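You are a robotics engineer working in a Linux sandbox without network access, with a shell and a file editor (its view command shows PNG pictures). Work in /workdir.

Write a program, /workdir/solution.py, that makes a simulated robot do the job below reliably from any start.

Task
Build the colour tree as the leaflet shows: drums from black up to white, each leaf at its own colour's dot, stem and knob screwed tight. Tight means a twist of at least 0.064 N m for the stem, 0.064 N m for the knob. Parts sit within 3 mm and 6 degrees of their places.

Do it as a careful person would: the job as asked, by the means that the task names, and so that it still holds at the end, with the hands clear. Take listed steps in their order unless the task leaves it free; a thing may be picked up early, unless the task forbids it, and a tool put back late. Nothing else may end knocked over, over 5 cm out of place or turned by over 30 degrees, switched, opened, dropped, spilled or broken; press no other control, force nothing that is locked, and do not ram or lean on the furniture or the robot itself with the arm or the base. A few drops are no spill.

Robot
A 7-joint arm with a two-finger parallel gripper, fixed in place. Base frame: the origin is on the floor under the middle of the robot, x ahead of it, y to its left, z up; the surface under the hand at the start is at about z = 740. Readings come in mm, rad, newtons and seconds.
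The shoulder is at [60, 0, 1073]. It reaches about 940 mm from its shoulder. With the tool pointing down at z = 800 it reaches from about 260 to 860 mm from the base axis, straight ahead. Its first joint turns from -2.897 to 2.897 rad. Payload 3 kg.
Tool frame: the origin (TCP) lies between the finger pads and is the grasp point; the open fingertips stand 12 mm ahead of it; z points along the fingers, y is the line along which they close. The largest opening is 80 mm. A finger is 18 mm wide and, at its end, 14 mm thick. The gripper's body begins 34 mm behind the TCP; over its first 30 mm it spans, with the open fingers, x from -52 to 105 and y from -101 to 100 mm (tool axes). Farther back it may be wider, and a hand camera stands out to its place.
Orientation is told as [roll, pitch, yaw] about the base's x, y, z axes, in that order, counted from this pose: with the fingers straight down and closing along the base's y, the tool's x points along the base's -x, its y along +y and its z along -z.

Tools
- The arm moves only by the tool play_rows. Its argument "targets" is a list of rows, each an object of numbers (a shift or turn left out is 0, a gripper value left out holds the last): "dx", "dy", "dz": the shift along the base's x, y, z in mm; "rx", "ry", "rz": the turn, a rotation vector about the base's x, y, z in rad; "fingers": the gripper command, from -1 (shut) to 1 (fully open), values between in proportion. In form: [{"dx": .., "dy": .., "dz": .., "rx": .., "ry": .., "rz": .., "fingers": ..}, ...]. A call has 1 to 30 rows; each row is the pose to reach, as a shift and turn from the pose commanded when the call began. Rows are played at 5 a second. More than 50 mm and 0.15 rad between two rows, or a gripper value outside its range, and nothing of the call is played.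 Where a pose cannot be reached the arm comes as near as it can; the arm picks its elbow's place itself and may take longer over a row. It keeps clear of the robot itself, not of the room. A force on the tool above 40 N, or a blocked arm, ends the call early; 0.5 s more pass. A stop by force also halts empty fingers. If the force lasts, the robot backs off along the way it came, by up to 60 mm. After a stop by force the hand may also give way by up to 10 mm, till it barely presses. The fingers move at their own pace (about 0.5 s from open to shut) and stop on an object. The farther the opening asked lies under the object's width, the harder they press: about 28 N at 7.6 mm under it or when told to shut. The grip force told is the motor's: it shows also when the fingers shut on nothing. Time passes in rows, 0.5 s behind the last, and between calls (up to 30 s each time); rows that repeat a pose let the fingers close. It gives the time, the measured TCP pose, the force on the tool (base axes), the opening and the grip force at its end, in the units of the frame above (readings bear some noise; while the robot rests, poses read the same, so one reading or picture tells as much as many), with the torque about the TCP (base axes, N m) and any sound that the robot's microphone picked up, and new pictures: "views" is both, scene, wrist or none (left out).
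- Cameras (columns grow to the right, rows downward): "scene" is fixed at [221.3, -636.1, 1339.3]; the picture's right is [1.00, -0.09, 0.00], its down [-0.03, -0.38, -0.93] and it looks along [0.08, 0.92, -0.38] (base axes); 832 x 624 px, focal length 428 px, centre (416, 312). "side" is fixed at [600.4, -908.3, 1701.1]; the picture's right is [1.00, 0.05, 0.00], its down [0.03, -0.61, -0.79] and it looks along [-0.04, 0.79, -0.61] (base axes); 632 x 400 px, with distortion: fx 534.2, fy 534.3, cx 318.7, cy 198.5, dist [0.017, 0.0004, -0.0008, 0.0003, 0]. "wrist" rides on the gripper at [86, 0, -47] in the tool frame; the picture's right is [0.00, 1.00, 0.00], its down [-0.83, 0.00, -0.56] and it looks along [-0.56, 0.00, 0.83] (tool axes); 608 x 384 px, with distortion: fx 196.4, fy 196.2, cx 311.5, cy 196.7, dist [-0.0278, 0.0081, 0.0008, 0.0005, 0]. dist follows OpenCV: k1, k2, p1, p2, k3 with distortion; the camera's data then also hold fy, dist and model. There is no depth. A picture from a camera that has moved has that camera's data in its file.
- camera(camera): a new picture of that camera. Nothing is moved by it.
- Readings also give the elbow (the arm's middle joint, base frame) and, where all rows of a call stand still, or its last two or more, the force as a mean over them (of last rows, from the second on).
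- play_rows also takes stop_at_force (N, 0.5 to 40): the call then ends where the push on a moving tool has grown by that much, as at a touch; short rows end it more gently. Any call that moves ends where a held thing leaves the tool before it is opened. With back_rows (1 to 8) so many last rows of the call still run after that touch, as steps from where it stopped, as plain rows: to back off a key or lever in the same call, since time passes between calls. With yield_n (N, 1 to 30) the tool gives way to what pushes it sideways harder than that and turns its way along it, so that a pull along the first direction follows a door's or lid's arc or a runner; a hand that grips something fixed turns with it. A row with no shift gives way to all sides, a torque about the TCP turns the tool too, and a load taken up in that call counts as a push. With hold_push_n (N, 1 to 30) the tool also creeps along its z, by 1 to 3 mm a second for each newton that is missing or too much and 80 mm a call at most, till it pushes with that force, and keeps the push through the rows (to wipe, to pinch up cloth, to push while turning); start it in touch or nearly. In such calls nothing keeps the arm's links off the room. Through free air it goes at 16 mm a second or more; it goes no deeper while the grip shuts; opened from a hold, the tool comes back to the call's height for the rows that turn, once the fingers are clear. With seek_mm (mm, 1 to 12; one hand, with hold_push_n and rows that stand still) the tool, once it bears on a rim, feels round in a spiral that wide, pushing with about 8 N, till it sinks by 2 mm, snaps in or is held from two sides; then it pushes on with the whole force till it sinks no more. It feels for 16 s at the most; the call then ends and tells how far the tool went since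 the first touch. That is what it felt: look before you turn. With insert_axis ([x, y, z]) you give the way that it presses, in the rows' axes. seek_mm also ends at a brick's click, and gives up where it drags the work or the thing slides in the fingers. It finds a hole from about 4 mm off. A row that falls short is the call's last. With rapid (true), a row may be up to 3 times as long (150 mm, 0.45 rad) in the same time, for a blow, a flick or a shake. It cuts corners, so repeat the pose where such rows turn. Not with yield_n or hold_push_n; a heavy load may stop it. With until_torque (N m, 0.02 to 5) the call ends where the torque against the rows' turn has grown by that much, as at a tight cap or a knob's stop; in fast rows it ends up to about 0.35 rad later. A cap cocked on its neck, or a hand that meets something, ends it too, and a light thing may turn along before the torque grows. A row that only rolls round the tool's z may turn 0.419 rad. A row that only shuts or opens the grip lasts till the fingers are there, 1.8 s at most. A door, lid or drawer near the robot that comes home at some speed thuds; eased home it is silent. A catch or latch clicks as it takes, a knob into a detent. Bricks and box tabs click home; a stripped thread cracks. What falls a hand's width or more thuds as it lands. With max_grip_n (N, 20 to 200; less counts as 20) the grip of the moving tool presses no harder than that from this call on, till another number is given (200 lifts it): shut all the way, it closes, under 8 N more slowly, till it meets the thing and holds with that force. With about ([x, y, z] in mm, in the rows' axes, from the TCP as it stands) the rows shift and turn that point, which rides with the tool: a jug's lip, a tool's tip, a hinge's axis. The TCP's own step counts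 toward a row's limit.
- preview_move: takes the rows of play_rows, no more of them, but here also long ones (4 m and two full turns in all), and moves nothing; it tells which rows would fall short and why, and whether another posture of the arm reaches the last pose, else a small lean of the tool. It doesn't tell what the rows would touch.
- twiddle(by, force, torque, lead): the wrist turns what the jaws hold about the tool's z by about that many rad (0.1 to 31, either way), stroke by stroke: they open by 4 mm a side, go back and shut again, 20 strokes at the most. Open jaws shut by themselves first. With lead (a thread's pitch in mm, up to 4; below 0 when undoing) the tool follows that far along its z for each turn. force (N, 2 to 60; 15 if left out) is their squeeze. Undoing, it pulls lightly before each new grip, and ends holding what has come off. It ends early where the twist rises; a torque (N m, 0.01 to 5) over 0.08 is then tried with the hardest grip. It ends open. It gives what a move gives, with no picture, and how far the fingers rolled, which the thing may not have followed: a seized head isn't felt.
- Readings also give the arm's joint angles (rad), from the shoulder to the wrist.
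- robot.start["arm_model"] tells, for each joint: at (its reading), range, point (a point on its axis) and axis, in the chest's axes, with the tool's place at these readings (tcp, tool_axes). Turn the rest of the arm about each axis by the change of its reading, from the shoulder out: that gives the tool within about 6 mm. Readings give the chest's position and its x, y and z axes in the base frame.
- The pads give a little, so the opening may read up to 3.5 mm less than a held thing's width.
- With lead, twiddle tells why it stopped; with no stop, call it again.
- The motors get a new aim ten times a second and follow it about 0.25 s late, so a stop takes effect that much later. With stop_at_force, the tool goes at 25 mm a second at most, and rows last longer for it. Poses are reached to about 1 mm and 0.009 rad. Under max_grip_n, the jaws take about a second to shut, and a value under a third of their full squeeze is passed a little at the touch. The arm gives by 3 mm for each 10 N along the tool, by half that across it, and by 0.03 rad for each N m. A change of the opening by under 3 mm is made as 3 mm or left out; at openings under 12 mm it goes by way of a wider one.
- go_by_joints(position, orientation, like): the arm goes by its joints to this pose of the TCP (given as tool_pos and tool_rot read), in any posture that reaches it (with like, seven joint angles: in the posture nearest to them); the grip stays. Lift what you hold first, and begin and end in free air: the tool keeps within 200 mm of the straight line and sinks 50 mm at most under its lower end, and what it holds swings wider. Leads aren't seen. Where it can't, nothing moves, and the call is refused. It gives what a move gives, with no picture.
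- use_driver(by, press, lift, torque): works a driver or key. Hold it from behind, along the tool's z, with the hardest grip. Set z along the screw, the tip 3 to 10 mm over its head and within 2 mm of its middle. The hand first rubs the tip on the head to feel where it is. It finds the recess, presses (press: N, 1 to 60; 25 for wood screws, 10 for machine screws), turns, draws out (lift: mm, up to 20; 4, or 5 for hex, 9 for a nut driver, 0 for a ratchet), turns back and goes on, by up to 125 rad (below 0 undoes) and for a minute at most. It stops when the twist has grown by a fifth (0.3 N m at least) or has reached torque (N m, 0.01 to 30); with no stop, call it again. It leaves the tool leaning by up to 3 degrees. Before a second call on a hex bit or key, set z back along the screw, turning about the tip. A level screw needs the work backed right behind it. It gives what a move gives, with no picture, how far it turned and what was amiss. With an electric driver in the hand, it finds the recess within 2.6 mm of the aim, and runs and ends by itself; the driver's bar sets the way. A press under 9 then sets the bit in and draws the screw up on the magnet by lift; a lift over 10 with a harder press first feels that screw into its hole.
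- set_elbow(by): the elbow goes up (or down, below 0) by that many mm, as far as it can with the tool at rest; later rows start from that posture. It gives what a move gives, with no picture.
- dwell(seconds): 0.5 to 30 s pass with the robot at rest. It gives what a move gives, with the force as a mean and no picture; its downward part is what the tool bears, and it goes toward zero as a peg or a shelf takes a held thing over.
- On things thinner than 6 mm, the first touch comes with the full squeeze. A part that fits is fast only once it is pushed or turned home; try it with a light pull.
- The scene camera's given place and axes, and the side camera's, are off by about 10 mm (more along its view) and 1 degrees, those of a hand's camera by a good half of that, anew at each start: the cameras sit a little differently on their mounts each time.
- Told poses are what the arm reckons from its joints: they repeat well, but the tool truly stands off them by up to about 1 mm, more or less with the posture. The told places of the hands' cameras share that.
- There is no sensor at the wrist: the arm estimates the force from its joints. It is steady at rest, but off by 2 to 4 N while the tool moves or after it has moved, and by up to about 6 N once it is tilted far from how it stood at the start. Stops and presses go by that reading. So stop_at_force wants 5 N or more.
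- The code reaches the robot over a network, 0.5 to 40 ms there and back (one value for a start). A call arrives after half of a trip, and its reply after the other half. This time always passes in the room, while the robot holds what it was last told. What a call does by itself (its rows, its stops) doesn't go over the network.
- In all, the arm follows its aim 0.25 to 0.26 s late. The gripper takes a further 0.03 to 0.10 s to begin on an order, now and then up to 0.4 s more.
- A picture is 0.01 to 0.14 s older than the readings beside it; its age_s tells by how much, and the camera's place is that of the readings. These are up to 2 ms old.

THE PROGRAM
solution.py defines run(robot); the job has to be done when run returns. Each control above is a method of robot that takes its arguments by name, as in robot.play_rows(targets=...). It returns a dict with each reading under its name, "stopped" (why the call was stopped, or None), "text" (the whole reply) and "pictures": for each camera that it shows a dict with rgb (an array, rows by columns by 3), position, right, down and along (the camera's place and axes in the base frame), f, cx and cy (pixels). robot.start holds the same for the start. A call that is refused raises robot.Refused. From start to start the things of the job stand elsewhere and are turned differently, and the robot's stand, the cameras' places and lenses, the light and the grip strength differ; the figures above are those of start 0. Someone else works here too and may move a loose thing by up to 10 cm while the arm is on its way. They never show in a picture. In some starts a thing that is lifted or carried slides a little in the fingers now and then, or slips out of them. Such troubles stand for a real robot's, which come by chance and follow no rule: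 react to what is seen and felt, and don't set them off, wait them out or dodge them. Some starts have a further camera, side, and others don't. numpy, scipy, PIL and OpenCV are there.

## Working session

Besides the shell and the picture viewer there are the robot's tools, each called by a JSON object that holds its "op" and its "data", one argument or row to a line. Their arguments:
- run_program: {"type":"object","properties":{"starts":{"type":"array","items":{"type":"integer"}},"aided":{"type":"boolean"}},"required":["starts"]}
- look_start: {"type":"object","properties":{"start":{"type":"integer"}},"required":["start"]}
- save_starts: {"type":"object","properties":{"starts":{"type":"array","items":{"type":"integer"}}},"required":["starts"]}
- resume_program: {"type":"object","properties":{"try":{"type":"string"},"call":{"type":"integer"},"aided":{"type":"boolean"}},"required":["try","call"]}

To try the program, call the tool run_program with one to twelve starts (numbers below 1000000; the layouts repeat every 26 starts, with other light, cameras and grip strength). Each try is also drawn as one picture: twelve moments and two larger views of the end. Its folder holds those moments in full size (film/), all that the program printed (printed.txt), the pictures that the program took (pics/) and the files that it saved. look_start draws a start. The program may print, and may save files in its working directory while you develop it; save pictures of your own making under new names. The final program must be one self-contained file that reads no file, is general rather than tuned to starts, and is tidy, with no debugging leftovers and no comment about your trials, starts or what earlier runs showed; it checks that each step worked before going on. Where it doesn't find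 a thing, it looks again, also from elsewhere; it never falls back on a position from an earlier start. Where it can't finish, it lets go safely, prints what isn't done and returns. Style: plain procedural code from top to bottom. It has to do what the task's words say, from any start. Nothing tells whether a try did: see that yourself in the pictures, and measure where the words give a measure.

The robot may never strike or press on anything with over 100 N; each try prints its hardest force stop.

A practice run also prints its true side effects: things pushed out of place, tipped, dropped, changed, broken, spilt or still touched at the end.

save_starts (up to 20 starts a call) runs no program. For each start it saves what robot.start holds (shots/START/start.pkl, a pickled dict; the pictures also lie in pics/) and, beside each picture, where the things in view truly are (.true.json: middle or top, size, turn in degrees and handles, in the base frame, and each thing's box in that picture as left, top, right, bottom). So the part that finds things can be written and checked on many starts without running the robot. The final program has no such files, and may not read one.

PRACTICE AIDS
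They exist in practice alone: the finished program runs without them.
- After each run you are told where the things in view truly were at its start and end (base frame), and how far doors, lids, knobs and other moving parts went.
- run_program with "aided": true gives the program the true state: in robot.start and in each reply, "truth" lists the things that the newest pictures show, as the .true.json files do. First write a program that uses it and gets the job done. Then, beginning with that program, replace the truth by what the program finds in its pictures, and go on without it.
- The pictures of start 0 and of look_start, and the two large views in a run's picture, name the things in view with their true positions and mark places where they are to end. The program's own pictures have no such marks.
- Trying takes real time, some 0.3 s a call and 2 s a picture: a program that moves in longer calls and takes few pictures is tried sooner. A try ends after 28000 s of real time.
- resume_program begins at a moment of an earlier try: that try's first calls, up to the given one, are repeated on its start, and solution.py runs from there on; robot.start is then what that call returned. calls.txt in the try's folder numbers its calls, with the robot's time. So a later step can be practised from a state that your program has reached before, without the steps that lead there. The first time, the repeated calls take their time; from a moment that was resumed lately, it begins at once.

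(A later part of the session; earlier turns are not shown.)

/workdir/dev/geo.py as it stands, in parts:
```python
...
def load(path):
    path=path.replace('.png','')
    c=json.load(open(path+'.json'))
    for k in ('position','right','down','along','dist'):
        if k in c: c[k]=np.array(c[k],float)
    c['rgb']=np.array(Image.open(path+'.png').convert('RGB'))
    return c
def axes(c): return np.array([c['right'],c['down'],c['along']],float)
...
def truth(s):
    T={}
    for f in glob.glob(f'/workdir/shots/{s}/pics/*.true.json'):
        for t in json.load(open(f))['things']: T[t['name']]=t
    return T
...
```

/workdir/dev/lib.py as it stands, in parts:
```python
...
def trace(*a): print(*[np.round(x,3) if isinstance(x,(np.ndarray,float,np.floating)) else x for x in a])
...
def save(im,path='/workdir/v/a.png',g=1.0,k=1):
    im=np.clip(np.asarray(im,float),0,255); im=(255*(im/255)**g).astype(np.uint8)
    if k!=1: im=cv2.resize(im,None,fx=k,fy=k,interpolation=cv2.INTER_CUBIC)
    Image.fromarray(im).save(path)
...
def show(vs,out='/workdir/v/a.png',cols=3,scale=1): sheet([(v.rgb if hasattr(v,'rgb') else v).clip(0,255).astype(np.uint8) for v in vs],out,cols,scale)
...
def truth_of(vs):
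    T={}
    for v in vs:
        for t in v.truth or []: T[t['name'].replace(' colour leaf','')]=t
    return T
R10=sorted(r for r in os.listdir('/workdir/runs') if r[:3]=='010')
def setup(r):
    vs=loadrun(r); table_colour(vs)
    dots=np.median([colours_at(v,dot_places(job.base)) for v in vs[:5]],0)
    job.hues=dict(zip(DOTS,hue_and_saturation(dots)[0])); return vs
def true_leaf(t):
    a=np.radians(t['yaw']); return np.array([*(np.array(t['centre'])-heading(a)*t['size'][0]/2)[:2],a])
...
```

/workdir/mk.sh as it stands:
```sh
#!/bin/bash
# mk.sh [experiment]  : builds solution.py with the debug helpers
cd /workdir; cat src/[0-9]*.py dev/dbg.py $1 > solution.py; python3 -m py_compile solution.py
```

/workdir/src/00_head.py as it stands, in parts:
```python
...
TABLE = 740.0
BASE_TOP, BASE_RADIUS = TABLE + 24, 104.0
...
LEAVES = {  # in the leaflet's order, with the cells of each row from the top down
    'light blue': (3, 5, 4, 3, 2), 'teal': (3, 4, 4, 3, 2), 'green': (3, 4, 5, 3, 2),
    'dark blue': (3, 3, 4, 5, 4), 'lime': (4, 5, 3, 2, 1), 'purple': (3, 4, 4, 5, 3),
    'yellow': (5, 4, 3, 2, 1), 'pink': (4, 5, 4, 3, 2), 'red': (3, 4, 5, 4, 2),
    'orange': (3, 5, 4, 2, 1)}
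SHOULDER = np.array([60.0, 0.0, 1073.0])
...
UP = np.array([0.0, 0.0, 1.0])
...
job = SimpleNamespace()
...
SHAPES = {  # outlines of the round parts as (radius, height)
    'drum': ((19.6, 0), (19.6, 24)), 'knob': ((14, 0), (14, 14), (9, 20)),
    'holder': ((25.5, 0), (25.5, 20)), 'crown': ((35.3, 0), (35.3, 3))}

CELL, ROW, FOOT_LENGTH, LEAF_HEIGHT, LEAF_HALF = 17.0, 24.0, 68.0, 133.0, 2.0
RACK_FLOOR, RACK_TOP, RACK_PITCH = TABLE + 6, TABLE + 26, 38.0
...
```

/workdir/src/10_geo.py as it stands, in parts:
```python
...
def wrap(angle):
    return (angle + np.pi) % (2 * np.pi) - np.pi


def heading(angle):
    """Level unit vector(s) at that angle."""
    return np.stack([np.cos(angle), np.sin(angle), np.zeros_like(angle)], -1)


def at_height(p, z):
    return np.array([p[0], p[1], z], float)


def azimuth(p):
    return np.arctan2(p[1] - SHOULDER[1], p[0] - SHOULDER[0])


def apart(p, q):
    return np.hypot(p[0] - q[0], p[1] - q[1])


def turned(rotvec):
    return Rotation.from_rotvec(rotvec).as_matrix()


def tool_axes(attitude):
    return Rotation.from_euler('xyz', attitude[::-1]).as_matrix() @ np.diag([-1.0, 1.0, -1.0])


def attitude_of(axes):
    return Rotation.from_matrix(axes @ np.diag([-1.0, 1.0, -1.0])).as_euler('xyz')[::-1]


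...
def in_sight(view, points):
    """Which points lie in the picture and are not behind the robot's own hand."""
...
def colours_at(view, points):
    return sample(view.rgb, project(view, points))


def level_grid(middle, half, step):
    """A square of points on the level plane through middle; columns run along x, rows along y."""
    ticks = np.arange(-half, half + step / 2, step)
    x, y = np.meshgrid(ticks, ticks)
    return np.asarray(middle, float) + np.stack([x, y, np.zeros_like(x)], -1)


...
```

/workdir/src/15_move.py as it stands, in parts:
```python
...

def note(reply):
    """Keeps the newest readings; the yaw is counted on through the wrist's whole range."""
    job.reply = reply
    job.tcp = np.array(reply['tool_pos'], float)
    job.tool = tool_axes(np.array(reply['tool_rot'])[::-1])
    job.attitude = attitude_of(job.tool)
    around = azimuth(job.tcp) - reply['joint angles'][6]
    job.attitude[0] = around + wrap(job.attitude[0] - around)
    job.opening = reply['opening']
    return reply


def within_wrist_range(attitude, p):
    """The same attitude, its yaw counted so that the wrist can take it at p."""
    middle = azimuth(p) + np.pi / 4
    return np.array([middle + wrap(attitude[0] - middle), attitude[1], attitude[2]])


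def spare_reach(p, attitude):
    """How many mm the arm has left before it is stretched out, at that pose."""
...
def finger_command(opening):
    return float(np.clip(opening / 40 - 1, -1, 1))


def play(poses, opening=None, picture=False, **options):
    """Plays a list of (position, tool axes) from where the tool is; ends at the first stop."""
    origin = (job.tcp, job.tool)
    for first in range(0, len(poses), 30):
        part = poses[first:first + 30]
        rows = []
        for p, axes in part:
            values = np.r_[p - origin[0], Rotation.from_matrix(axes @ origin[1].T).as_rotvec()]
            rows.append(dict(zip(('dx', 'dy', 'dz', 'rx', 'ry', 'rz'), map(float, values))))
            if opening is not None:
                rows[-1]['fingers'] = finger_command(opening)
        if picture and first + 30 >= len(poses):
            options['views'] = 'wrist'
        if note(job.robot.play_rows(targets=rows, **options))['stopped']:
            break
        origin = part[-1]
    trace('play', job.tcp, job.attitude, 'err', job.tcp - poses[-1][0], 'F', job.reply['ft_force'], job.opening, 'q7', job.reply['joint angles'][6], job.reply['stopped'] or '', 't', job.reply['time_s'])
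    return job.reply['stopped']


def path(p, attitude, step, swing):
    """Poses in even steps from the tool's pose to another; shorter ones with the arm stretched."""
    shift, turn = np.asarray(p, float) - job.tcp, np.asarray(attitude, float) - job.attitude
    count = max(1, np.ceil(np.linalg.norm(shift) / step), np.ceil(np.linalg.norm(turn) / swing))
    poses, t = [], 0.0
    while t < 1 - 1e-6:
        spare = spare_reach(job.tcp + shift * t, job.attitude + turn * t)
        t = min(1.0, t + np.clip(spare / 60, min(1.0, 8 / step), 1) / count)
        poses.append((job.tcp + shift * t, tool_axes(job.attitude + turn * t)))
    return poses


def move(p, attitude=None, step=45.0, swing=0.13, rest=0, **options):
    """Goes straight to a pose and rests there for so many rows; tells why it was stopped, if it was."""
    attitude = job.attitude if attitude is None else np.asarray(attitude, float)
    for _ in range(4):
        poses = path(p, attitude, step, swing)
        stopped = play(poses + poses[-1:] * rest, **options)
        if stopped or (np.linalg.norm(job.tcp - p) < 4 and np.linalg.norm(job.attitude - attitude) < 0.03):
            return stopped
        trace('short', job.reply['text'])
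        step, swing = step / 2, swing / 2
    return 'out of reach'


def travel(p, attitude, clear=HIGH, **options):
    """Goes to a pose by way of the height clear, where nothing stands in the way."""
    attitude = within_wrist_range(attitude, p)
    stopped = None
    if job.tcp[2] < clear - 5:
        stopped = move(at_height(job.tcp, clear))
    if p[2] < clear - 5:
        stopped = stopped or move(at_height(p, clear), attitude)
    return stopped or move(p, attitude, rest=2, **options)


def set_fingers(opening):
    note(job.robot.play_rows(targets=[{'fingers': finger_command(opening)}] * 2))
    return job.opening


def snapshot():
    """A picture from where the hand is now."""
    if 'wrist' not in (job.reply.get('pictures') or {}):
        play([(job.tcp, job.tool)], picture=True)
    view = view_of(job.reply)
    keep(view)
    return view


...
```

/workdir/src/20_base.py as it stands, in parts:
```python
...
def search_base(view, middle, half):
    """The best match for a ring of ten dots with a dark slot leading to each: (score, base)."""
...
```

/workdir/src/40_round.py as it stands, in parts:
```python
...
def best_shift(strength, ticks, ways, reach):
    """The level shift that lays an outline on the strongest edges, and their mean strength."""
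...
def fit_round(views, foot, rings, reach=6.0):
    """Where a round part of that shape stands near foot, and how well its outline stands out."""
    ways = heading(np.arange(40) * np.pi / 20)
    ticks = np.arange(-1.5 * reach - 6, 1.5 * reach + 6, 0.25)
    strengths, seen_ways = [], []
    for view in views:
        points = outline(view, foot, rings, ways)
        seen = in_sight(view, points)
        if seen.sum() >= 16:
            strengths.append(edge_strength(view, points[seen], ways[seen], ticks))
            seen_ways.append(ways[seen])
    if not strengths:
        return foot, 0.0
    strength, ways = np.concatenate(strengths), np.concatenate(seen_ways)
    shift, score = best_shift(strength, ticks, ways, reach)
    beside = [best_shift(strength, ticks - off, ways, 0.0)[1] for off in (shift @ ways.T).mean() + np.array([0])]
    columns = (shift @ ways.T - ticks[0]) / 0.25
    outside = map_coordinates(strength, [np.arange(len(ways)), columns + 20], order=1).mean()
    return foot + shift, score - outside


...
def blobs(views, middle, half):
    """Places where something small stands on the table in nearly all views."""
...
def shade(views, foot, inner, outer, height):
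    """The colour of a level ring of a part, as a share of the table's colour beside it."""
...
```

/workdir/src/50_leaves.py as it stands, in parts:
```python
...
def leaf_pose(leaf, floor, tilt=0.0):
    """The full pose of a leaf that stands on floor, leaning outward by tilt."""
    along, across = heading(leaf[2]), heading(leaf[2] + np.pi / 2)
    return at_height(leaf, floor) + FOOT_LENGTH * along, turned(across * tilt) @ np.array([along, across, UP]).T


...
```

View /workdir/v/a.png

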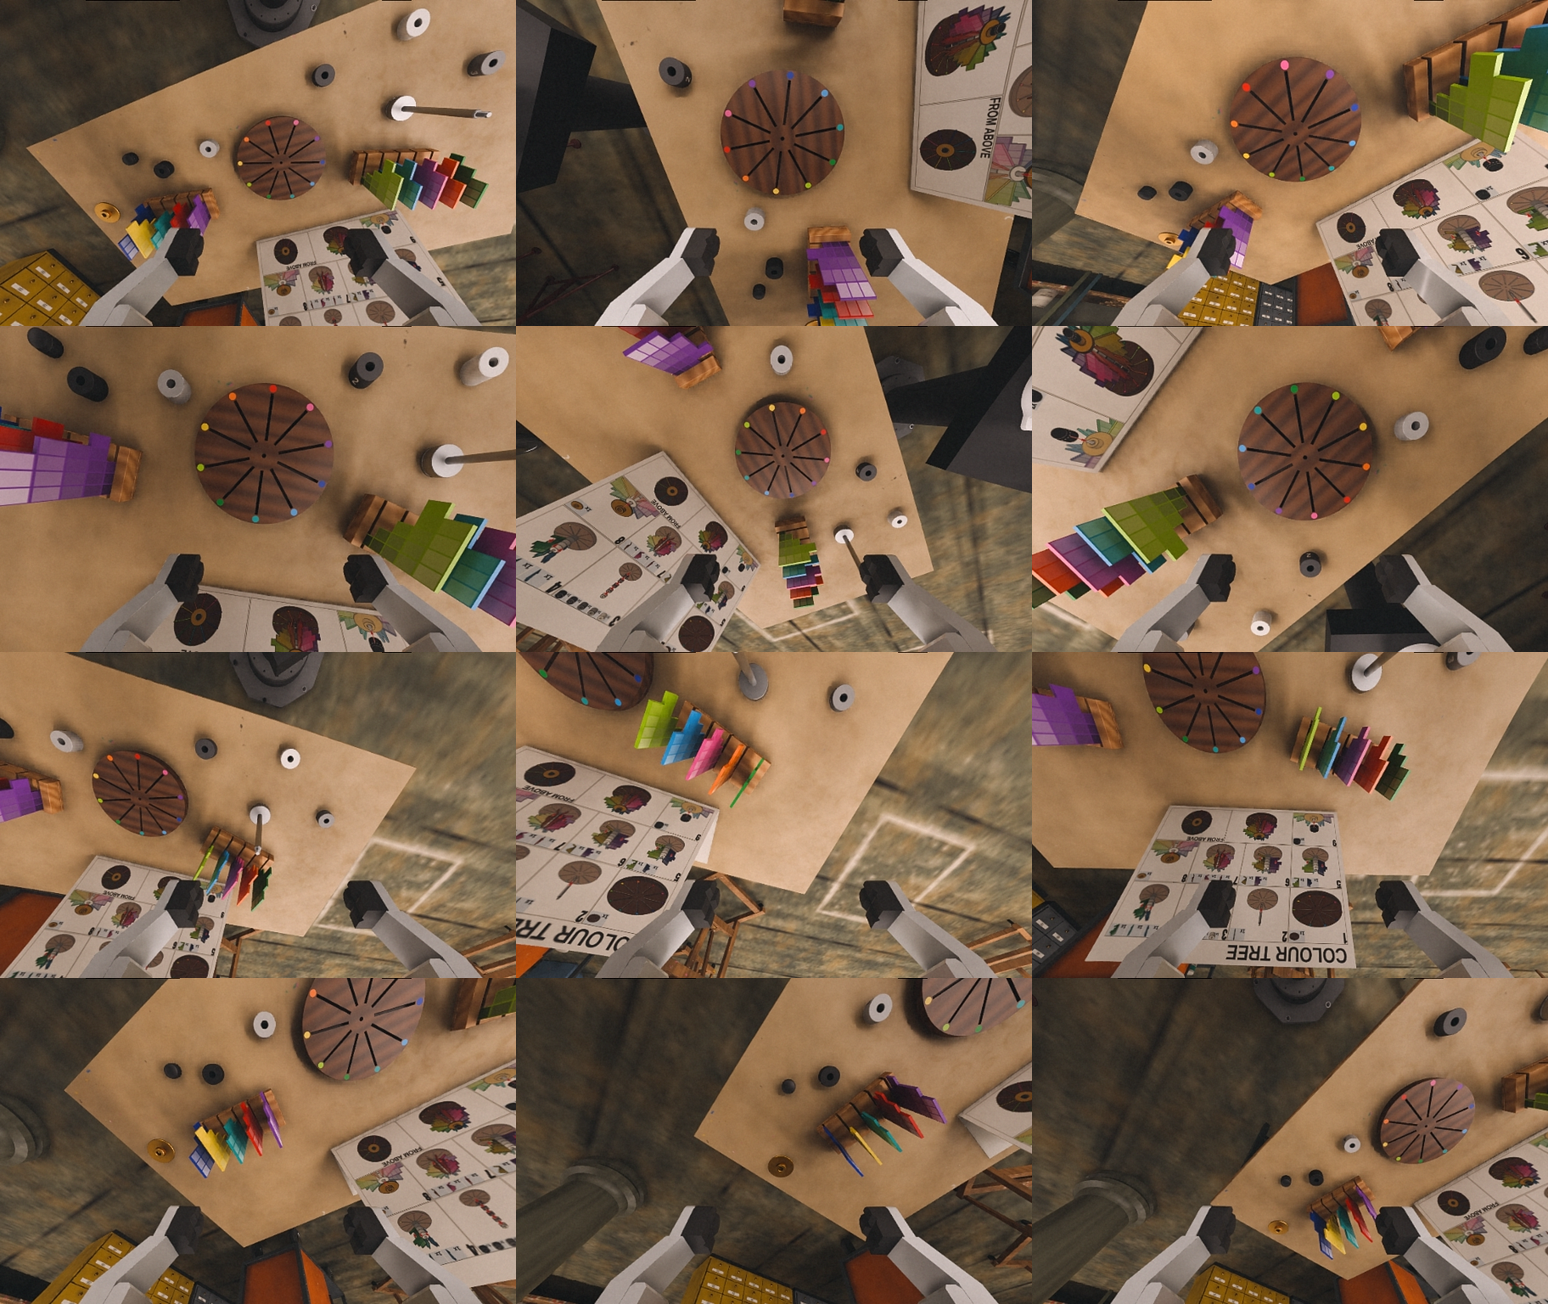

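```bash
cd /workdir/dev && cat > r1.py <<'E'
from lib import *
import geo
def sv(s,cam):
    c=geo.load(f'/workdir/shots/{s}/pics/000_{cam}')
    return SimpleNamespace(rgb=c['rgb'].astype(np.float32),place=c['position'],axes=geo.axes(c),focal=np.array([c['f'],c.get('fy',c['f'])]),centre=np.array([c['cx'],c['cy']]),dist=np.array(c.get('dist',np.zeros(5))),tcp=np.array([0,0,5000.]),tool=np.eye(3),opening=80)
def tool_for(leaf,lean):
    c,A=leaf_pose(leaf,0,lean); return A@np.diag([1.,-1,-1])
for s in range(26):
    T=geo.truth(s); L={n.replace(' colour leaf',''):true_leaf(t) for n,t in T.items() if 'leaf' in n}
    mid=np.mean([l for l in L.values()],0)
    best=max((search_base(sv(s,cam),mid,200) for cam in ('scene','wrist')),key=lambda m:m[0])
    b=best[1]
    far=[]
    for i,n in enumerate(LEAVES):
        p=at_height(L[n],874)+34*heading(L[n][2])
        sp=[spare_reach(p,attitude_of(tool_for(L[n],a))) for a in np.radians(np.arange(0,60,2))]
        ok=[k*2 for k,x in enumerate(sp) if x>=20]
        if sp[0]<20: far.append('%d:%s sp%d lean%s'%(i,n,sp[0],ok[0] if ok else 'X%d'%max(sp)))
    u=azimuth(b); leaf=np.array([*(at_height(b,0)+22.5*heading(u))[:2],u])
    sps=[]
    for t in (0,0.08,0.15):
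        c,A=leaf_pose(leaf,764,t); Tt=A@np.diag([1.,-1,-1]); sps.append(int(spare_reach(c-Tt@[34,0,128],attitude_of(Tt))))
    print(s,'base %.1f d=%d'%(best[0],apart(b,SHOULDER)),sps,far)
E
python3 r1.py
```

```text
0 base 3.6 d=571 [176, 148, 124] ['3:dark blue sp15 lean2']
1 base 3.3 d=603 [144, 116, 92] ['3:dark blue sp7 lean6']
2 base 4.0 d=501 [246, 218, 194] []
3 base 3.5 d=559 [188, 161, 136] []
4 base 4.2 d=513 [233, 206, 181] []
5 base 3.6 d=605 [142, 114, 89] []
6 base 3.9 d=608 [139, 112, 87] ['3:dark blue sp-6 lean12', '6:yellow sp19 lean2']
7 base 4.0 d=656 [91, 64, 39] ['2:green sp-1 lean8', '3:dark blue sp-16 lean14', '6:yellow sp3 lean6', '9:orange sp17 lean2']
8 base 4.1 d=685 [62, 35, 10] ['1:teal sp-4 lean8', '3:dark blue sp-32 lean18', '5:purple sp18 lean2', '6:yellow sp-17 lean12', '8:red sp8 lean4']
9 base 3.1 d=660 [87, 59, 35] ['1:teal sp1 lean10', '3:dark blue sp-58 leanX17', '6:yellow sp-29 lean26']
10 base 3.7 d=510 [237, 210, 185] []
11 base 4.1 d=560 [187, 159, 134] []
12 base 3.9 d=543 [204, 176, 152] []
13 base 4.1 d=557 [190, 162, 137] []
14 base 4.0 d=529 [217, 190, 165] []
15 base 3.7 d=564 [183, 155, 131] ['3:dark blue sp8 lean4']
16 base 4.0 d=555 [191, 164, 139] []
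17 base 4.2 d=562 [185, 157, 133] ['1:teal sp15 lean6', '3:dark blue sp-56 leanX-27', '6:yellow sp-20 leanX10']
18 base 3.9 d=585 [162, 135, 110] []
19 base 0.0 d=632 [115, 88, 63] ['1:teal sp-3 lean26', '3:dark blue sp-76 leanX-45', '6:yellow sp-39 leanX-10']
20 base 3.9 d=600 [147, 119, 95] ['1:teal sp-13 lean16', '3:dark blue sp-68 leanX17', '6:yellow sp-40 lean30', '8:red sp12 lean4']
21 base 4.2 d=603 [144, 117, 92] ['3:dark blue sp17 lean2']
22 base 4.1 d=557 [189, 162, 137] []
23 base 0.0 d=583 [164, 136, 111] ['1:teal sp-2 lean12', '3:dark blue sp-61 leanX16', '6:yellow sp-32 lean28']
24 base 4.1 d=645 [102, 75, 50] ['1:teal sp-10 lean18', '3:dark blue sp-73 leanX-7', '6:yellow sp-41 lean44', '8:red sp19 lean2']
25 base 4.1 d=543 [204, 176, 151] []
```

```bash
cd /workdir/dev && cat > r2.py <<'E'
from lib import *
ims=[]
for r in ['010_start35','010_start43','009_start19','010_start50','010_start33','010_start47']:
    vs=setup(r); T=truth_of(vs)
    g=level_grid(at_height(job.base,TABLE+15)+[90,-130,0],330,1.3)
    st=np.array([np.where(in_sight(v,g)[...,None],colours_at(v,g),np.nan) for v in vs[:12]])
    im=np.nan_to_num(np.nanmedian(st,0)); im=(255*(im/255)**0.7).astype(np.uint8).copy()
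    px=lambda p:tuple(((np.array(p[:2])-g[0,0,:2])/1.3).astype(int))
    for n in LEAVES:
        if n in T:
            l=true_leaf(T[n]); cv2.line(im,px(l),px(at_height(l,0)+68*heading(l[2])),(255,255,255),2); cv2.circle(im,px(l),3,(0,0,255),-1)
    cv2.circle(im,px(SHOULDER),int(785/1.3),(255,0,0),1)
    im=im[::-1].copy(); cv2.putText(im,r,(5,15),0,0.6,(255,255,0)); ims.append(im)
show(ims,cols=3)
E
python3 r2.py 2>&1 | tail -3
```

```text
(no output)
```

View /workdir/v/a.png

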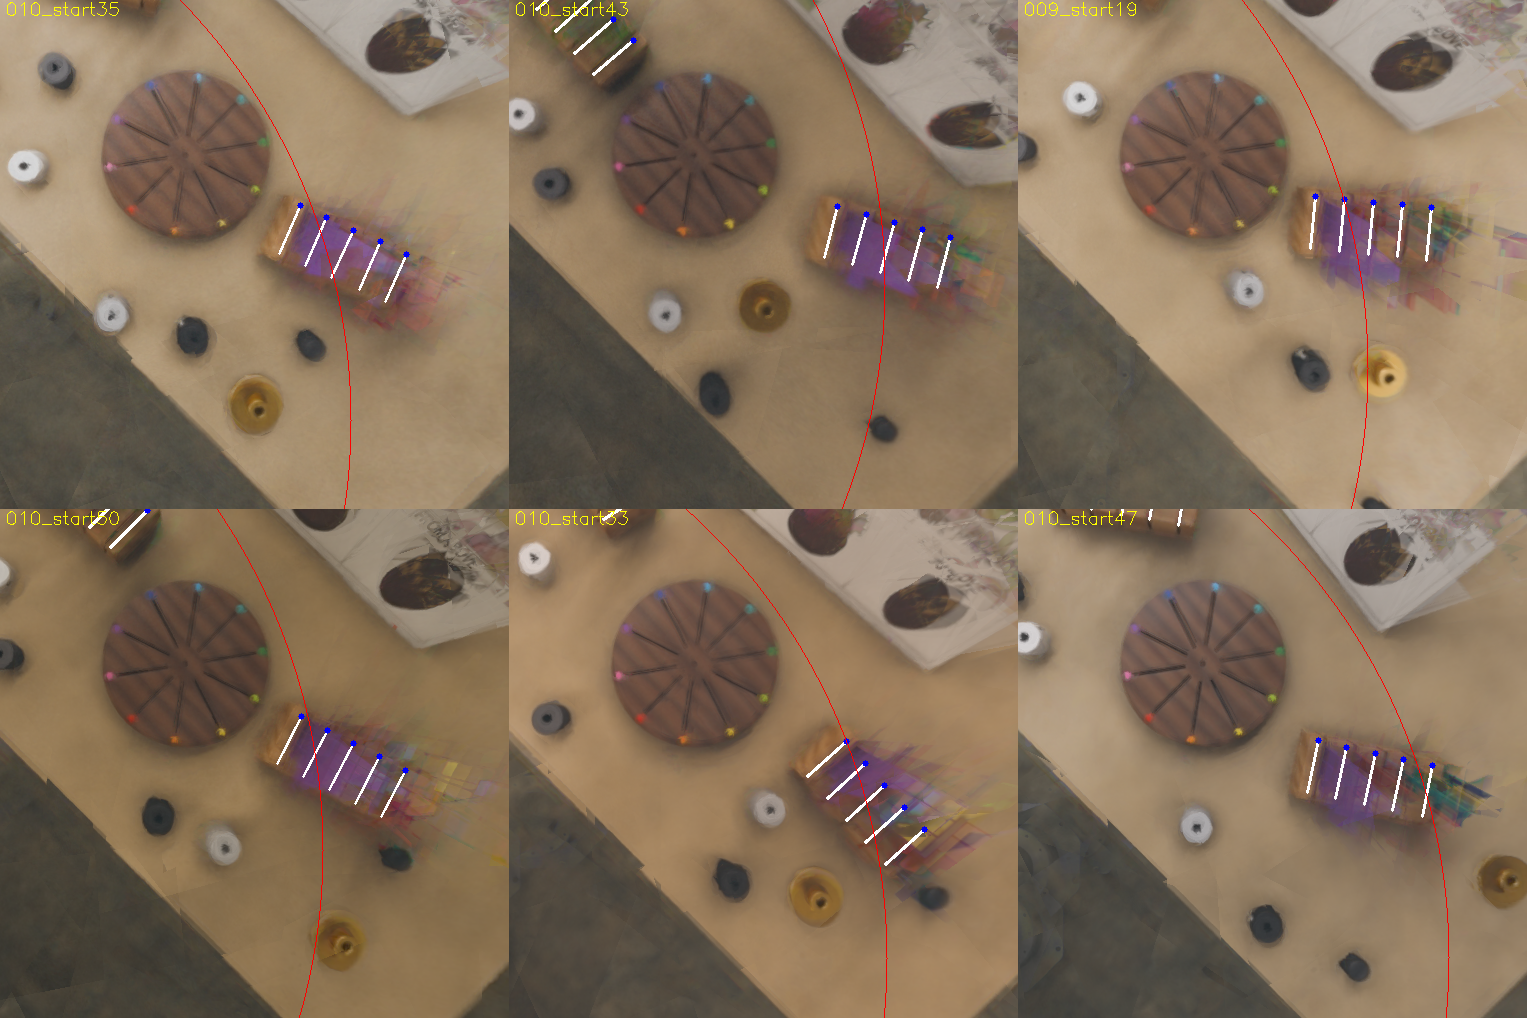

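```bash
cd /workdir && python3 - <<'E'
s=open('src/15_move.py').read()
old=s[s.index("def note(reply):"):s.index("def within_wrist_range")]
new='''def note(reply, aim=None):
    """Keeps the newest readings, and the pose last commanded: aim, or else the one read."""
    job.reply, job.opening = reply, reply['opening']
    job.tcp = np.array(reply['tool_pos'], float)
    job.tool = tool_axes(np.array(reply['tool_rot'])[::-1])
    job.attitude = attitude_of(job.tool)
    around = azimuth(job.tcp) - reply['joint angles'][6]
    job.attitude[0] = around + wrap(job.attitude[0] - around)
    job.aim = aim or (job.tcp, job.tool)
    return reply['stopped']


'''
s=s.replace(old,new)
old=s[s.index("def play(poses"):s.index("def path(")]
new='''def play(poses, opening=None, picture=False, **options):
    """Plays a list of (position, tool axes); tells why it was stopped, if it was."""
    for first in range(0, len(poses), 30):
        part, rows = poses[first:first + 30], []
        for p, axes in part:
            values = np.r_[p - job.aim[0], turn_between(job.aim[1], axes)]
            rows.append(dict(zip(('dx', 'dy', 'dz', 'rx', 'ry', 'rz'), map(float, values))))
            if opening is not None:
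                rows[-1]['fingers'] = finger_command(opening)
        if picture and first + 30 >= len(poses):
            options['views'] = 'wrist'
        stopped = note(job.robot.play_rows(targets=rows, **options))
        trace('play', job.tcp, job.attitude, 'err', job.tcp - p, 'F', job.reply['ft_force'], job.opening, stopped or '', 't', job.reply['time_s'])
        error, twist = job.tcp - p, turn_between(axes, job.tool)
        if stopped or np.linalg.norm(error) > 5 or np.linalg.norm(twist) > 0.04:
            return stopped or 'short'
        trust = 0.0 if 'stop_at_force' in options else 0.4
        job.aim = (p + trust * error, turned(trust * twist) @ axes)
    return None


'''
s=s.replace(old,new)
old=s[s.index("    for _ in range(4):\n        poses = path"):s.index("def travel(")]
new='''    for _ in range(4):
        poses = path(p, attitude, step, swing)
        stopped = play(poses + poses[-1:] * rest, **options)
        if stopped != 'short':
            break
        trace('short', job.reply['text'])
        step, swing = step / 2, swing / 2
    return stopped


'''
s=s.replace(old,new)
s=s.replace("""    note(job.robot.play_rows(targets=[{'fingers': finger_command(opening)}] * 2))""","""    note(job.robot.play_rows(targets=[{'fingers': finger_command(opening)}] * 2), job.aim)""")
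s=s.replace("play([(job.tcp, job.tool)], picture=True)","note(job.robot.play_rows(targets=[{}], views='wrist'), job.aim)")
open('src/15_move.py','w').write(s)
s=open('src/10_geo.py').read()
s=s.replace('''def tool_axes(attitude):''','''def turn_between(axes, other):
    return Rotation.from_matrix(other @ axes.T).as_rotvec()


def tool_axes(attitude):''')
open('src/10_geo.py','w').write(s)
E
cat > dev/x5.py <<'E'
def tl(t):
    a=np.radians(t['yaw']); return np.array([*(np.array(t['centre'])-heading(a)*t['size'][0]/2)[:2],a])
def tr(tag):
    r=job.robot.camera(camera='scene'); T=r['truth']; T=T['things'] if isinstance(T,dict) else T
    T={t['name'].replace(' colour leaf',''):t for t in T}
    print(tag,job.tcp.round(1),job.attitude.round(2),job.reply['ft_force'],job.reply['wrist_torque'],job.opening,[(n,tl(T[n])[:2].round().tolist(),T[n]['yaw'],T[n]['tilt'],T[n]['foot_top_z'][0]) for n in ('purple','red','dark blue') if n in T])
    return T
def run(robot):
    job.robot=robot; job.mount=np.zeros(6); note(robot.start)
    T=tr('start'); leaf=tl(T['purple']); u,w=heading(leaf[2]),heading(leaf[2]+np.pi/2)
    p=at_height(leaf,864)+34*u; att=within_wrist_range((leaf[2]+np.pi,0,0),p)
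    travel(p+UP*40,att,clear=1000,opening=20); move(p,att,rest=1); set_fingers(0); tr('grip')
    for tag,d,a in (('along',u*25,0),('along',u*50,0),('across',u*50-w*40,0),('turn',u*50-w*40,-0.5),('turn back',u*50-w*40,0),('across',u*50,0),('back',u*0,0)):
        s=move(p+d,att+[a,0,0],step=6,swing=0.04,rest=1); tr(tag+str(s))
    set_fingers(20); move(job.tcp+UP*60); tr('end')
E
./mk.sh dev/x5.py
```

```text
(no output)
```

{"op": "run_program", "data": {
  "starts": [21],
  "aided": true
}}

```text
start 21: the program ran to its end; ended at 26 s after 23 calls; force stops 0; side effects: none; picture: runs/014_start21/film.png
truly, at the start (base frame, mm): red colour leaf middle [703.0, 232.0, 813.0], turned -102.0 degrees; orange colour leaf middle [385.0, 607.0, 813.0], turned -100.0 degrees; yellow colour leaf middle [777.0, 216.0, 813.0], turned -102.0 degrees; lime colour leaf middle [497.0, 587.0, 813.0], turned -100.0 degrees; green colour leaf middle [348.0, 614.0, 813.0], turned -100.0 degrees; teal colour leaf middle [742.0, 232.0, 813.0], turned -102.0 degrees; light blue colour leaf middle [460.0, 594.0, 813.0], turned -100.0 degrees; dark blue colour leaf middle [815.0, 208.0, 813.0], turned -102.0 degrees; purple colour leaf middle [666.0, 240.0, 813.0], turned -102.0 degrees; pink colour leaf middle [423.0, 600.0, 813.0], turned -100.0 degrees; black drum middle [605.0, 42.0, 752.0], turned -111.0 degrees; dark grey drum middle [267.0, 487.0, 752.0], turned -6.0 degrees; mid grey drum middle [166.0, 534.0, 752.0], turned -28.0 degrees; pale grey drum middle [514.0, 172.0, 752.0], turned 9.0 degrees; white drum middle [296.0, 414.0, 752.0], turned 137.0 degrees; crown disc middle [926.0, 100.0, 747.0], turned 123.0 degrees
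truly, at the end (base frame, mm): red colour leaf middle [701.0, 231.0, 813.0], turned -102.0 degrees; orange colour leaf middle [385.0, 607.0, 813.0], turned -100.0 degrees; yellow colour leaf middle [776.0, 215.0, 813.0], turned -102.0 degrees; lime colour leaf middle [497.0, 587.0, 813.0], turned -100.0 degrees; green colour leaf middle [348.0, 614.0, 813.0], turned -100.0 degrees; teal colour leaf middle [740.0, 231.0, 813.0], turned -102.0 degrees; light blue colour leaf middle [460.0, 594.0, 813.0], turned -100.0 degrees; dark blue colour leaf middle [813.0, 208.0, 813.0], turned -102.0 degrees; purple colour leaf middle [665.0, 240.0, 813.0], turned -102.0 degrees; pink colour leaf middle [423.0, 600.0, 813.0], turned -100.0 degrees; black drum middle [605.0, 42.0, 752.0], turned -111.0 degrees; dark grey drum middle [267.0, 487.0, 752.0], turned -6.0 degrees; mid grey drum middle [166.0, 534.0, 752.0], turned -28.0 degrees; pale grey drum middle [514.0, 172.0, 752.0], turned 9.0 degrees; white drum middle [296.0, 414.0, 752.0], turned 137.0 degrees; crown disc middle [926.0, 100.0, 747.0], turned 123.0 degrees
start [ 469.   124.2 1037.4] [-0.  0.  0.] [0.0, 0.0, 0.0] [0.0, 0.0, 0.0] 80.1 [('purple', [675.0, 282.0], -102.0, 0, 746.0), ('red', [712.0, 274.0], -102.0, 0, 746.0), ('dark blue', [824.0, 250.0], -102.0, 0, 746.0)]
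grip [667.5 248.3 864.1] [ 1.36  0.   -0.  ] [-0.2, -1.0, 0.4] [0.02, 0.0, 0.0] 3.6 [('purple', [675.0, 282.0], -102.0, 0, 746.0), ('red', [712.0, 274.0], -102.0, 0, 746.0), ('dark blue', [824.0, 250.0], -102.0, 0, 746.0)]
alongNone [662.5 223.8 864.1] [ 1.36  0.   -0.  ] [-0.9, -2.0, -1.2] [-0.01, -0.15, 0.05] 3.4 [('purple', [670.0, 257.0], -102.0, 0, 746.0), ('red', [712.0, 274.0], -102.0, 0, 746.0), ('dark blue', [824.0, 250.0], -102.0, 0, 746.0)]
alongNone [657.2 199.4 863.9] [ 1.36  0.   -0.  ] [-1.2, 0.7, 0.6] [-0.19, -0.11, 0.02] 3.4 [('purple', [664.0, 233.0], -102.0, 0, 746.0), ('red', [712.0, 274.0], -102.0, 0, 746.0), ('dark blue', [824.0, 250.0], -102.0, 0, 746.0)]
acrossNone [618.3 208.  864.3] [ 1.36 -0.   -0.  ] [1.7, -0.7, -0.5] [0.0, -0.05, -0.15] 3.4 [('purple', [626.0, 241.0], -102.0, 0, 746.0), ('red', [675.0, 281.0], -103.0, 0, 746.0), ('dark blue', [786.0, 256.0], -103.0, 0, 746.0)]
turnNone [617.7 208.  864. ] [ 0.86 -0.    0.  ] [-0.7, 1.1, 0.6] [-0.17, 0.0, -0.05] 3.6 [('purple', [638.0, 235.0], -130.0, 0, 746.0), ('red', [700.0, 249.0], -129.0, 0, 746.0), ('dark blue', [789.0, 178.0], -129.0, 0, 746.0)]
turn backNone [618.  208.  864.2] [ 1.35  0.   -0.  ] [0.4, -0.1, 0.0] [-0.22, -0.07, -0.19] 3.4 [('purple', [626.0, 240.0], -103.0, 0, 746.0), ('red', [674.0, 279.0], -104.0, 0, 746.0), ('dark blue', [785.0, 252.0], -104.0, 0, 746.0)]
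acrossNone [657.6 199.4 864.1] [1.36 0.   0.01] [-3.1, -1.0, 1.1] [-0.1, -0.01, 0.09] 3.6 [('purple', [664.0, 233.0], -102.0, 1, 746.0), ('red', [710.0, 273.0], -102.0, 0, 746.0), ('dark blue', [822.0, 250.0], -102.0, 0, 746.0)]
backNone [667.4 248.5 864.1] [1.36 0.   0.  ] [-0.7, -1.0, 1.0] [0.01, -0.18, 0.01] 3.6 [('purple', [674.0, 282.0], -102.0, 0, 746.0), ('red', [710.0, 273.0], -102.0, 0, 746.0), ('dark blue', [822.0, 250.0], -102.0, 0, 746.0)]
end [667.4 248.3 923.3] [1.36 0.   0.  ] [0.6, -0.3, -0.6] [-0.06, 0.06, -0.01] 19.6 [('purple', [674.0, 282.0], -102.0, 0, 746.0), ('red', [710.0, 273.0], -102.0, 0, 746.0), ('dark blue', [822.0, 250.0], -102.0, 0, 746.0)]
```

```bash
cd /workdir && ls runs/014_start21 runs/014_start21/film runs/014_start21/pics | head -60; python3 - <<'E'
from PIL import Image
import glob
fs=sorted(glob.glob('/workdir/runs/014_start21/film/*'))
print([(f[-20:],Image.open(f).size) for f in fs][:3])
ims=[Image.open(f).convert('RGB') for f in (fs[0],fs[4],fs[7])]
W=Image.new('RGB',(1500,700))
for i,im in enumerate(ims):
    w,h=im.size; W.paste(im.crop((int(w*.45),int(h*.15),int(w*.85),int(h*.8))).resize((500,700),Image.LANCZOS),(500*i,0))
W.save('/workdir/v/a.png')
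E
```

```text
runs/014_start21:
calls.txt
film
film.png
log.txt
pics
printed.txt
solution.py

runs/014_start21/film:
00_0s.png
01_0s.png
02_6s.png
03_7s.png
04_9s.png
05_10s.png
06_16s.png
07_19s.png
08_22s.png
09_24s.png
10_26s.png
11_26s.png

runs/014_start21/pics:
000_scene.json
000_scene.png
000_side.json
000_side.png
000_wrist.json
000_wrist.png
001_scene.json
001_scene.png
007_scene.json
007_scene.png
009_scene.json
009_scene.png
011_scene.json
011_scene.png
013_scene.json
013_scene.png
015_scene.json
015_scene.png
017_scene.json
017_scene.png
019_scene.json
019_scene.png
021_scene.json
021_scene.png
024_scene.json
024_scene.png
[('art21/film/00_0s.png', (640, 400)), ('art21/film/01_0s.png', (640, 400)), ('art21/film/02_6s.png', (640, 400))]
```

View /workdir/v/a.png

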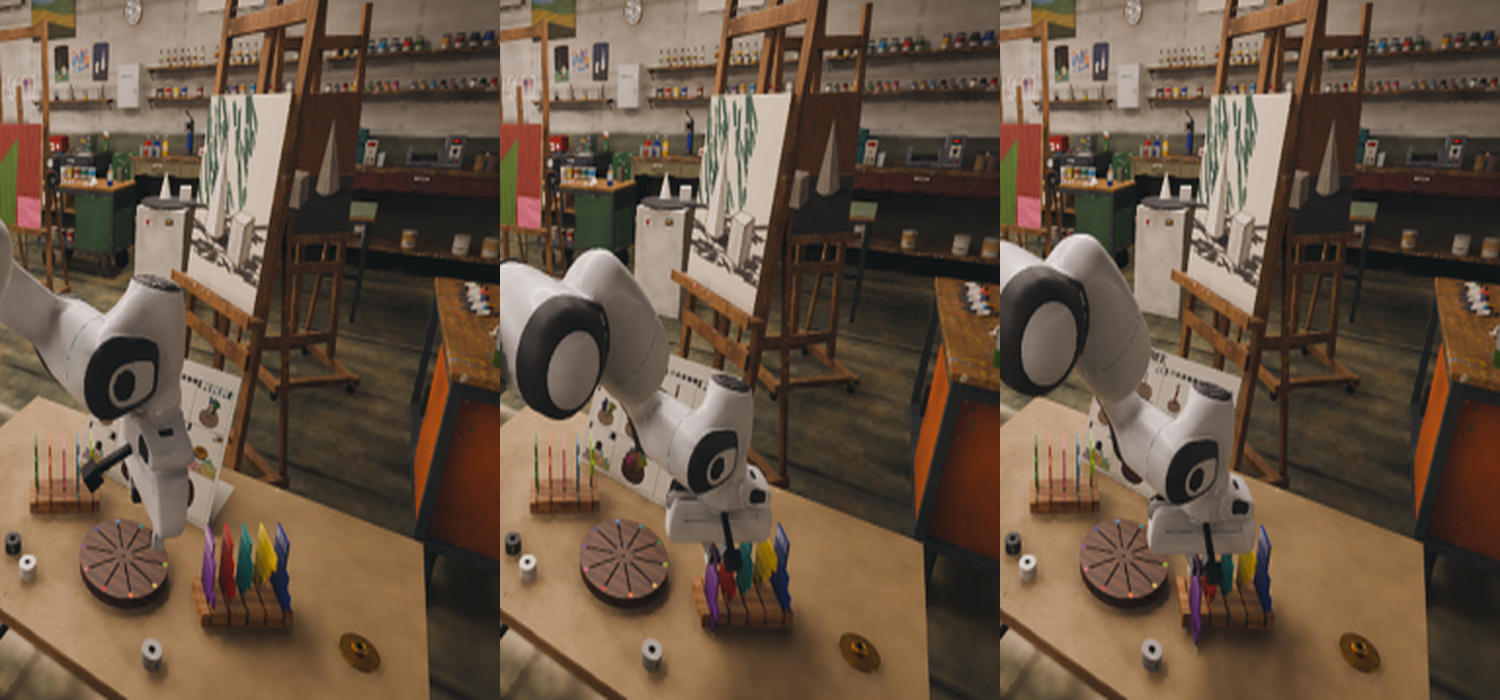

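```bash
cd /workdir && python3 - <<'E'
s=open('src/40_round.py').read()
s=s.replace("""    beside = [best_shift(strength, ticks - off, ways, 0.0)[1] for off in (shift @ ways.T).mean() + np.array([0])]
""","")
s+='''def colour_fits(kind, share):
    """Whether that shade suits the kind: the crown is of brass, the others are grey or black."""
    blueness = share[2] / (share[0] + 1e-3)
    return {'crown': 0 < blueness < 1.05, 'knob': blueness > 1.2 and share[1] < 0.6,
            'drum': blueness > 1.25, 'holder': blueness > 1.25 and share[1] > 0.6}[kind]


def find_round_parts(views, names):
    """Where the named round parts stand. Drums are told apart by their order from dark to light."""
    candidates = []
    for spot in blobs(views, job.base, 700):
        near = [view for view in views if apart(view.place, spot) < 480]
        for kind, rings in SHAPES.items():
            foot, score = fit_round(near, fit_round(near, spot, rings, 10.0)[0], rings, 2.0)
            radius, height = rings[-1]
            share = shade(near, foot, 0.55 * radius, 0.8 * radius, height)
            if score > 0.1 and colour_fits(kind, share) and apart(foot, job.base) > BASE_RADIUS + radius - 3:
                candidates.append((score, kind, foot, share[1]))
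    chosen = {kind: [] for kind in SHAPES}
    wanted = {kind: [name for name in names if KINDS[name] == kind] for kind in SHAPES}
    for score, kind, foot, light in sorted(candidates, key=lambda candidate: -candidate[0]):
        trace('candidate', kind, score, foot, light)
        taken = [other for feet in chosen.values() for _, other in feet]
        if len(chosen[kind]) < len(wanted[kind]) and all(apart(foot, other) > 28 for other in taken):
            chosen[kind].append((light, foot))
    return {name: foot for kind in SHAPES if len(chosen[kind]) == len(wanted[kind])
            for name, (_, foot) in zip(wanted[kind], sorted(chosen[kind], key=lambda part: part[0]))}


'''
open('src/40_round.py','w').write(s)
s=open('src/00_head.py').read()
s=s.replace('''CELL, ROW,''','''DRUMS = ('black drum', 'dark grey drum', 'mid grey drum', 'pale grey drum', 'white drum')
KINDS = {'stem': 'holder', **dict.fromkeys(DRUMS, 'drum'), 'crown': 'crown', 'knob': 'knob'}
CELL, ROW,''',1)
open('src/00_head.py','w').write(s)
E
cd dev && cat > r3.py <<'E'
from lib import *
import lib
C=[]
def tr(*a): C.append(a)
lib.trace=tr
for r in R10+['009_start19']:
    vs=setup(r); T=truth_of(vs); T['crown']=T.get('crown disc')
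    for use in (vs[:12],vs[:1]+vs[6:12]):
        C.clear(); t=time.time(); F=find_round_parts(use,list(KINDS))
        e={n[:5]:(round(apart(F[n],T[n]['centre']),1) if T.get(n) else F[n][:2].round().tolist()) if n in F else None for n in KINDS}
        used=[c for c in C if any(c[3] is f for f in F.values())]
        rest=[c for c in C if all(apart(c[3],f)>28 for f in F.values())]
        dup=[c for c in C if c not in [] and any(apart(c[3],f)<=28 and KINDS[n]!=c[1] for n,f in F.items())] if 0 else []
        print(r,len(use),'%.1fs'%(time.time()-t),' '.join('%s:%s'%kv for kv in e.items()),'| min %.2f'%min(c[2] for c in used),'rest',[(c[1],round(float(c[2]),2)) for c in rest[:3]],'light',np.sort([c[4] for c in used if c[1]=='drum']).round(2))
E
python3 r3.py
```

```text
010_start26 12 10.6s stem:[335.0, 455.0] black:2.2 dark :1.3 mid g:1.0 pale :2.3 white:2.0 crown:2.3 knob:[720.0, -62.0] | min 0.28 rest [] light [0.3  0.56 1.05 1.27 1.51]
010_start26 7 8.8s stem:[334.0, 455.0] black:1.8 dark :1.6 mid g:1.0 pale :2.2 white:2.3 crown:2.3 knob:[721.0, -62.0] | min 0.27 rest [('drum', 0.11)] light [0.27 0.58 1.05 1.27 1.49]
010_start28 12 11.9s stem:[227.0, 593.0] black:3.1 dark :2.3 mid g:13.5 pale :3.5 white:1.5 crown:3.2 knob:[649.0, -62.0] | min 0.14 rest [] light [0.31 0.51 0.63 1.34 1.7 ]
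010_start28 7 7.5s stem:[226.0, 593.0] black:None dark :None mid g:None pale :None white:None crown:3.2 knob:[649.0, -62.0] | min 0.26 rest [('drum', 0.54), ('drum', 0.47), ('drum', 0.38)] light []
010_start33 12 9.0s stem:[305.0, 533.0] black:0.4 dark :0.3 mid g:0.9 pale :0.8 white:0.9 crown:1.1 knob:[910.0, 78.0] | min 0.16 rest [] light [0.33 0.54 1.02 1.39 1.75]
010_start33 7 5.3s stem:[305.0, 533.0] black:0.2 dark :0.4 mid g:1.1 pale :0.6 white:0.9 crown:0.5 knob:[910.0, 78.0] | min 0.22 rest [('drum', 0.11)] light [0.33 0.56 1.02 1.39 1.76]
010_start35 12 12.0s stem:[288.0, 556.0] black:2.9 dark :2.4 mid g:1.8 pale :3.2 white:2.4 crown:4.0 knob:[796.0, 92.0] | min 0.20 rest [] light [0.3  0.61 0.99 1.26 1.46]
010_start35 7 5.8s stem:[288.0, 556.0] black:2.4 dark :2.5 mid g:1.6 pale :2.4 white:2.1 crown:3.2 knob:[796.0, 93.0] | min 0.23 rest [('drum', 0.1)] light [0.29 0.54 0.99 1.29 1.44]
010_start38 12 11.7s stem:[258.0, 700.0] black:1.4 dark :1.5 mid g:1.1 pale :1.5 white:1.6 crown:2.1 knob:[913.0, 19.0] | min 0.24 rest [] light [0.28 0.55 0.99 1.33 1.58]
010_start38 7 5.8s stem:[257.0, 699.0] black:1.1 dark :1.6 mid g:1.0 pale :1.4 white:1.4 crown:1.8 knob:[913.0, 19.0] | min 0.24 rest [('drum', 0.15), ('crown', 0.1)] light [0.28 0.55 0.99 1.35 1.58]
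010_start39 12 12.8s stem:[33.0, 600.0] black:0.8 dark :0.7 mid g:0.8 pale :0.7 white:1.8 crown:3.7 knob:[616.0, 76.0] | min 0.21 rest [] light [0.36 0.52 0.99 1.35 1.67]
010_start39 7 8.4s stem:[33.0, 600.0] black:0.7 dark :0.7 mid g:1.4 pale :0.3 white:1.7 crown:2.8 knob:[616.0, 76.0] | min 0.21 rest [('crown', 0.11)] light [0.33 0.59 0.99 1.33 1.72]
010_start40 12 13.4s stem:[175.0, 526.0] black:1.9 dark :227.2 mid g:240.4 pale :1.7 white:1.4 crown:2.2 knob:[725.0, -218.0] | min 0.12 rest [('holder', 0.1)] light [0.31 0.46 0.57 1.38 1.78]
010_start40 7 6.6s stem:[176.0, 526.0] black:1.5 dark :1.1 mid g:1.2 pale :1.5 white:1.6 crown:2.1 knob:[725.0, -218.0] | min 0.24 rest [('drum', 0.13)] light [0.29 0.56 1.03 1.37 1.79]
010_start43 12 14.4s stem:[299.0, 326.0] black:None dark :None mid g:None pale :None white:None crown:2.1 knob:[846.0, -190.0] | min 0.20 rest [('drum', 0.37), ('drum', 0.34), ('drum', 0.31)] light []
010_start43 7 6.1s stem:[298.0, 326.0] black:2.4 dark :2.0 mid g:1.3 pale :0.9 white:1.9 crown:2.5 knob:[847.0, -190.0] | min 0.19 rest [] light [0.3  0.47 1.02 1.35 1.82]
010_start47 12 9.3s stem:[190.0, 635.0] black:1.4 dark :2.4 mid g:2.4 pale :1.6 white:1.6 crown:1.9 knob:[726.0, -17.0] | min 0.24 rest [('holder', 0.11)] light [0.3  0.58 0.99 1.34 1.63]
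010_start47 7 7.6s stem:[189.0, 635.0] black:1.4 dark :2.3 mid g:2.2 pale :2.0 white:1.5 crown:2.0 knob:[726.0, -17.0] | min 0.23 rest [] light [0.3  0.57 0.99 1.33 1.6 ]
010_start50 12 14.4s stem:[346.0, 578.0] black:1.4 dark :0.6 mid g:0.4 pale :2.0 white:0.9 crown:2.1 knob:[944.0, -13.0] | min 0.23 rest [('drum', 0.1)] light [0.3  0.51 0.96 1.43 1.81]
010_start50 7 9.8s stem:[346.0, 578.0] black:0.9 dark :0.8 mid g:0.3 pale :1.7 white:1.1 crown:1.4 knob:[944.0, -13.0] | min 0.23 rest [('drum', 0.17), ('drum', 0.16)] light [0.29 0.52 0.96 1.43 1.82]
010_start51 12 10.1s stem:[559.0, 266.0] black:1.4 dark :2.0 mid g:1.5 pale :1.1 white:1.7 crown:1.0 knob:[448.0, -576.0] | min 0.25 rest [] light [0.33 0.53 1.08 1.42 1.7 ]
010_start51 7 4.8s stem:[559.0, 266.0] black:1.1 dark :1.9 mid g:1.7 pale :0.9 white:1.9 crown:1.1 knob:[448.0, -576.0] | min 0.25 rest [('drum', 0.1)] light [0.31 0.45 1.08 1.39 1.76]
010_start56 12 14.6s stem:None black:0.6 dark :1.8 mid g:2.4 pale :0.3 white:1.1 crown:1.4 knob:[759.0, -47.0] | min 0.26 rest [] light [0.29 0.6  1.   1.32 1.57]
010_start56 7 5.8s stem:[148.0, 517.0] black:0.3 dark :1.5 mid g:2.3 pale :0.4 white:0.9 crown:1.2 knob:[760.0, -46.0] | min 0.21 rest [('knob', 0.1)] light [0.29 0.6  1.   1.35 1.58]
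009_start19 12 11.2s stem:[258.0, 514.0] black:0.6 dark :1.9 mid g:1.7 pale :0.7 white:1.9 crown:1.9 knob:[865.0, -195.0] | min 0.19 rest [('crown', 0.11), ('drum', 0.1)] light [0.37 0.55 0.99 1.3  1.59]
009_start19 7 6.3s stem:[258.0, 514.0] black:1.1 dark :1.9 mid g:1.9 pale :1.6 white:1.9 crown:0.8 knob:[866.0, -195.0] | min 0.20 rest [] light [0.37 0.58 1.   1.3  1.62]
```

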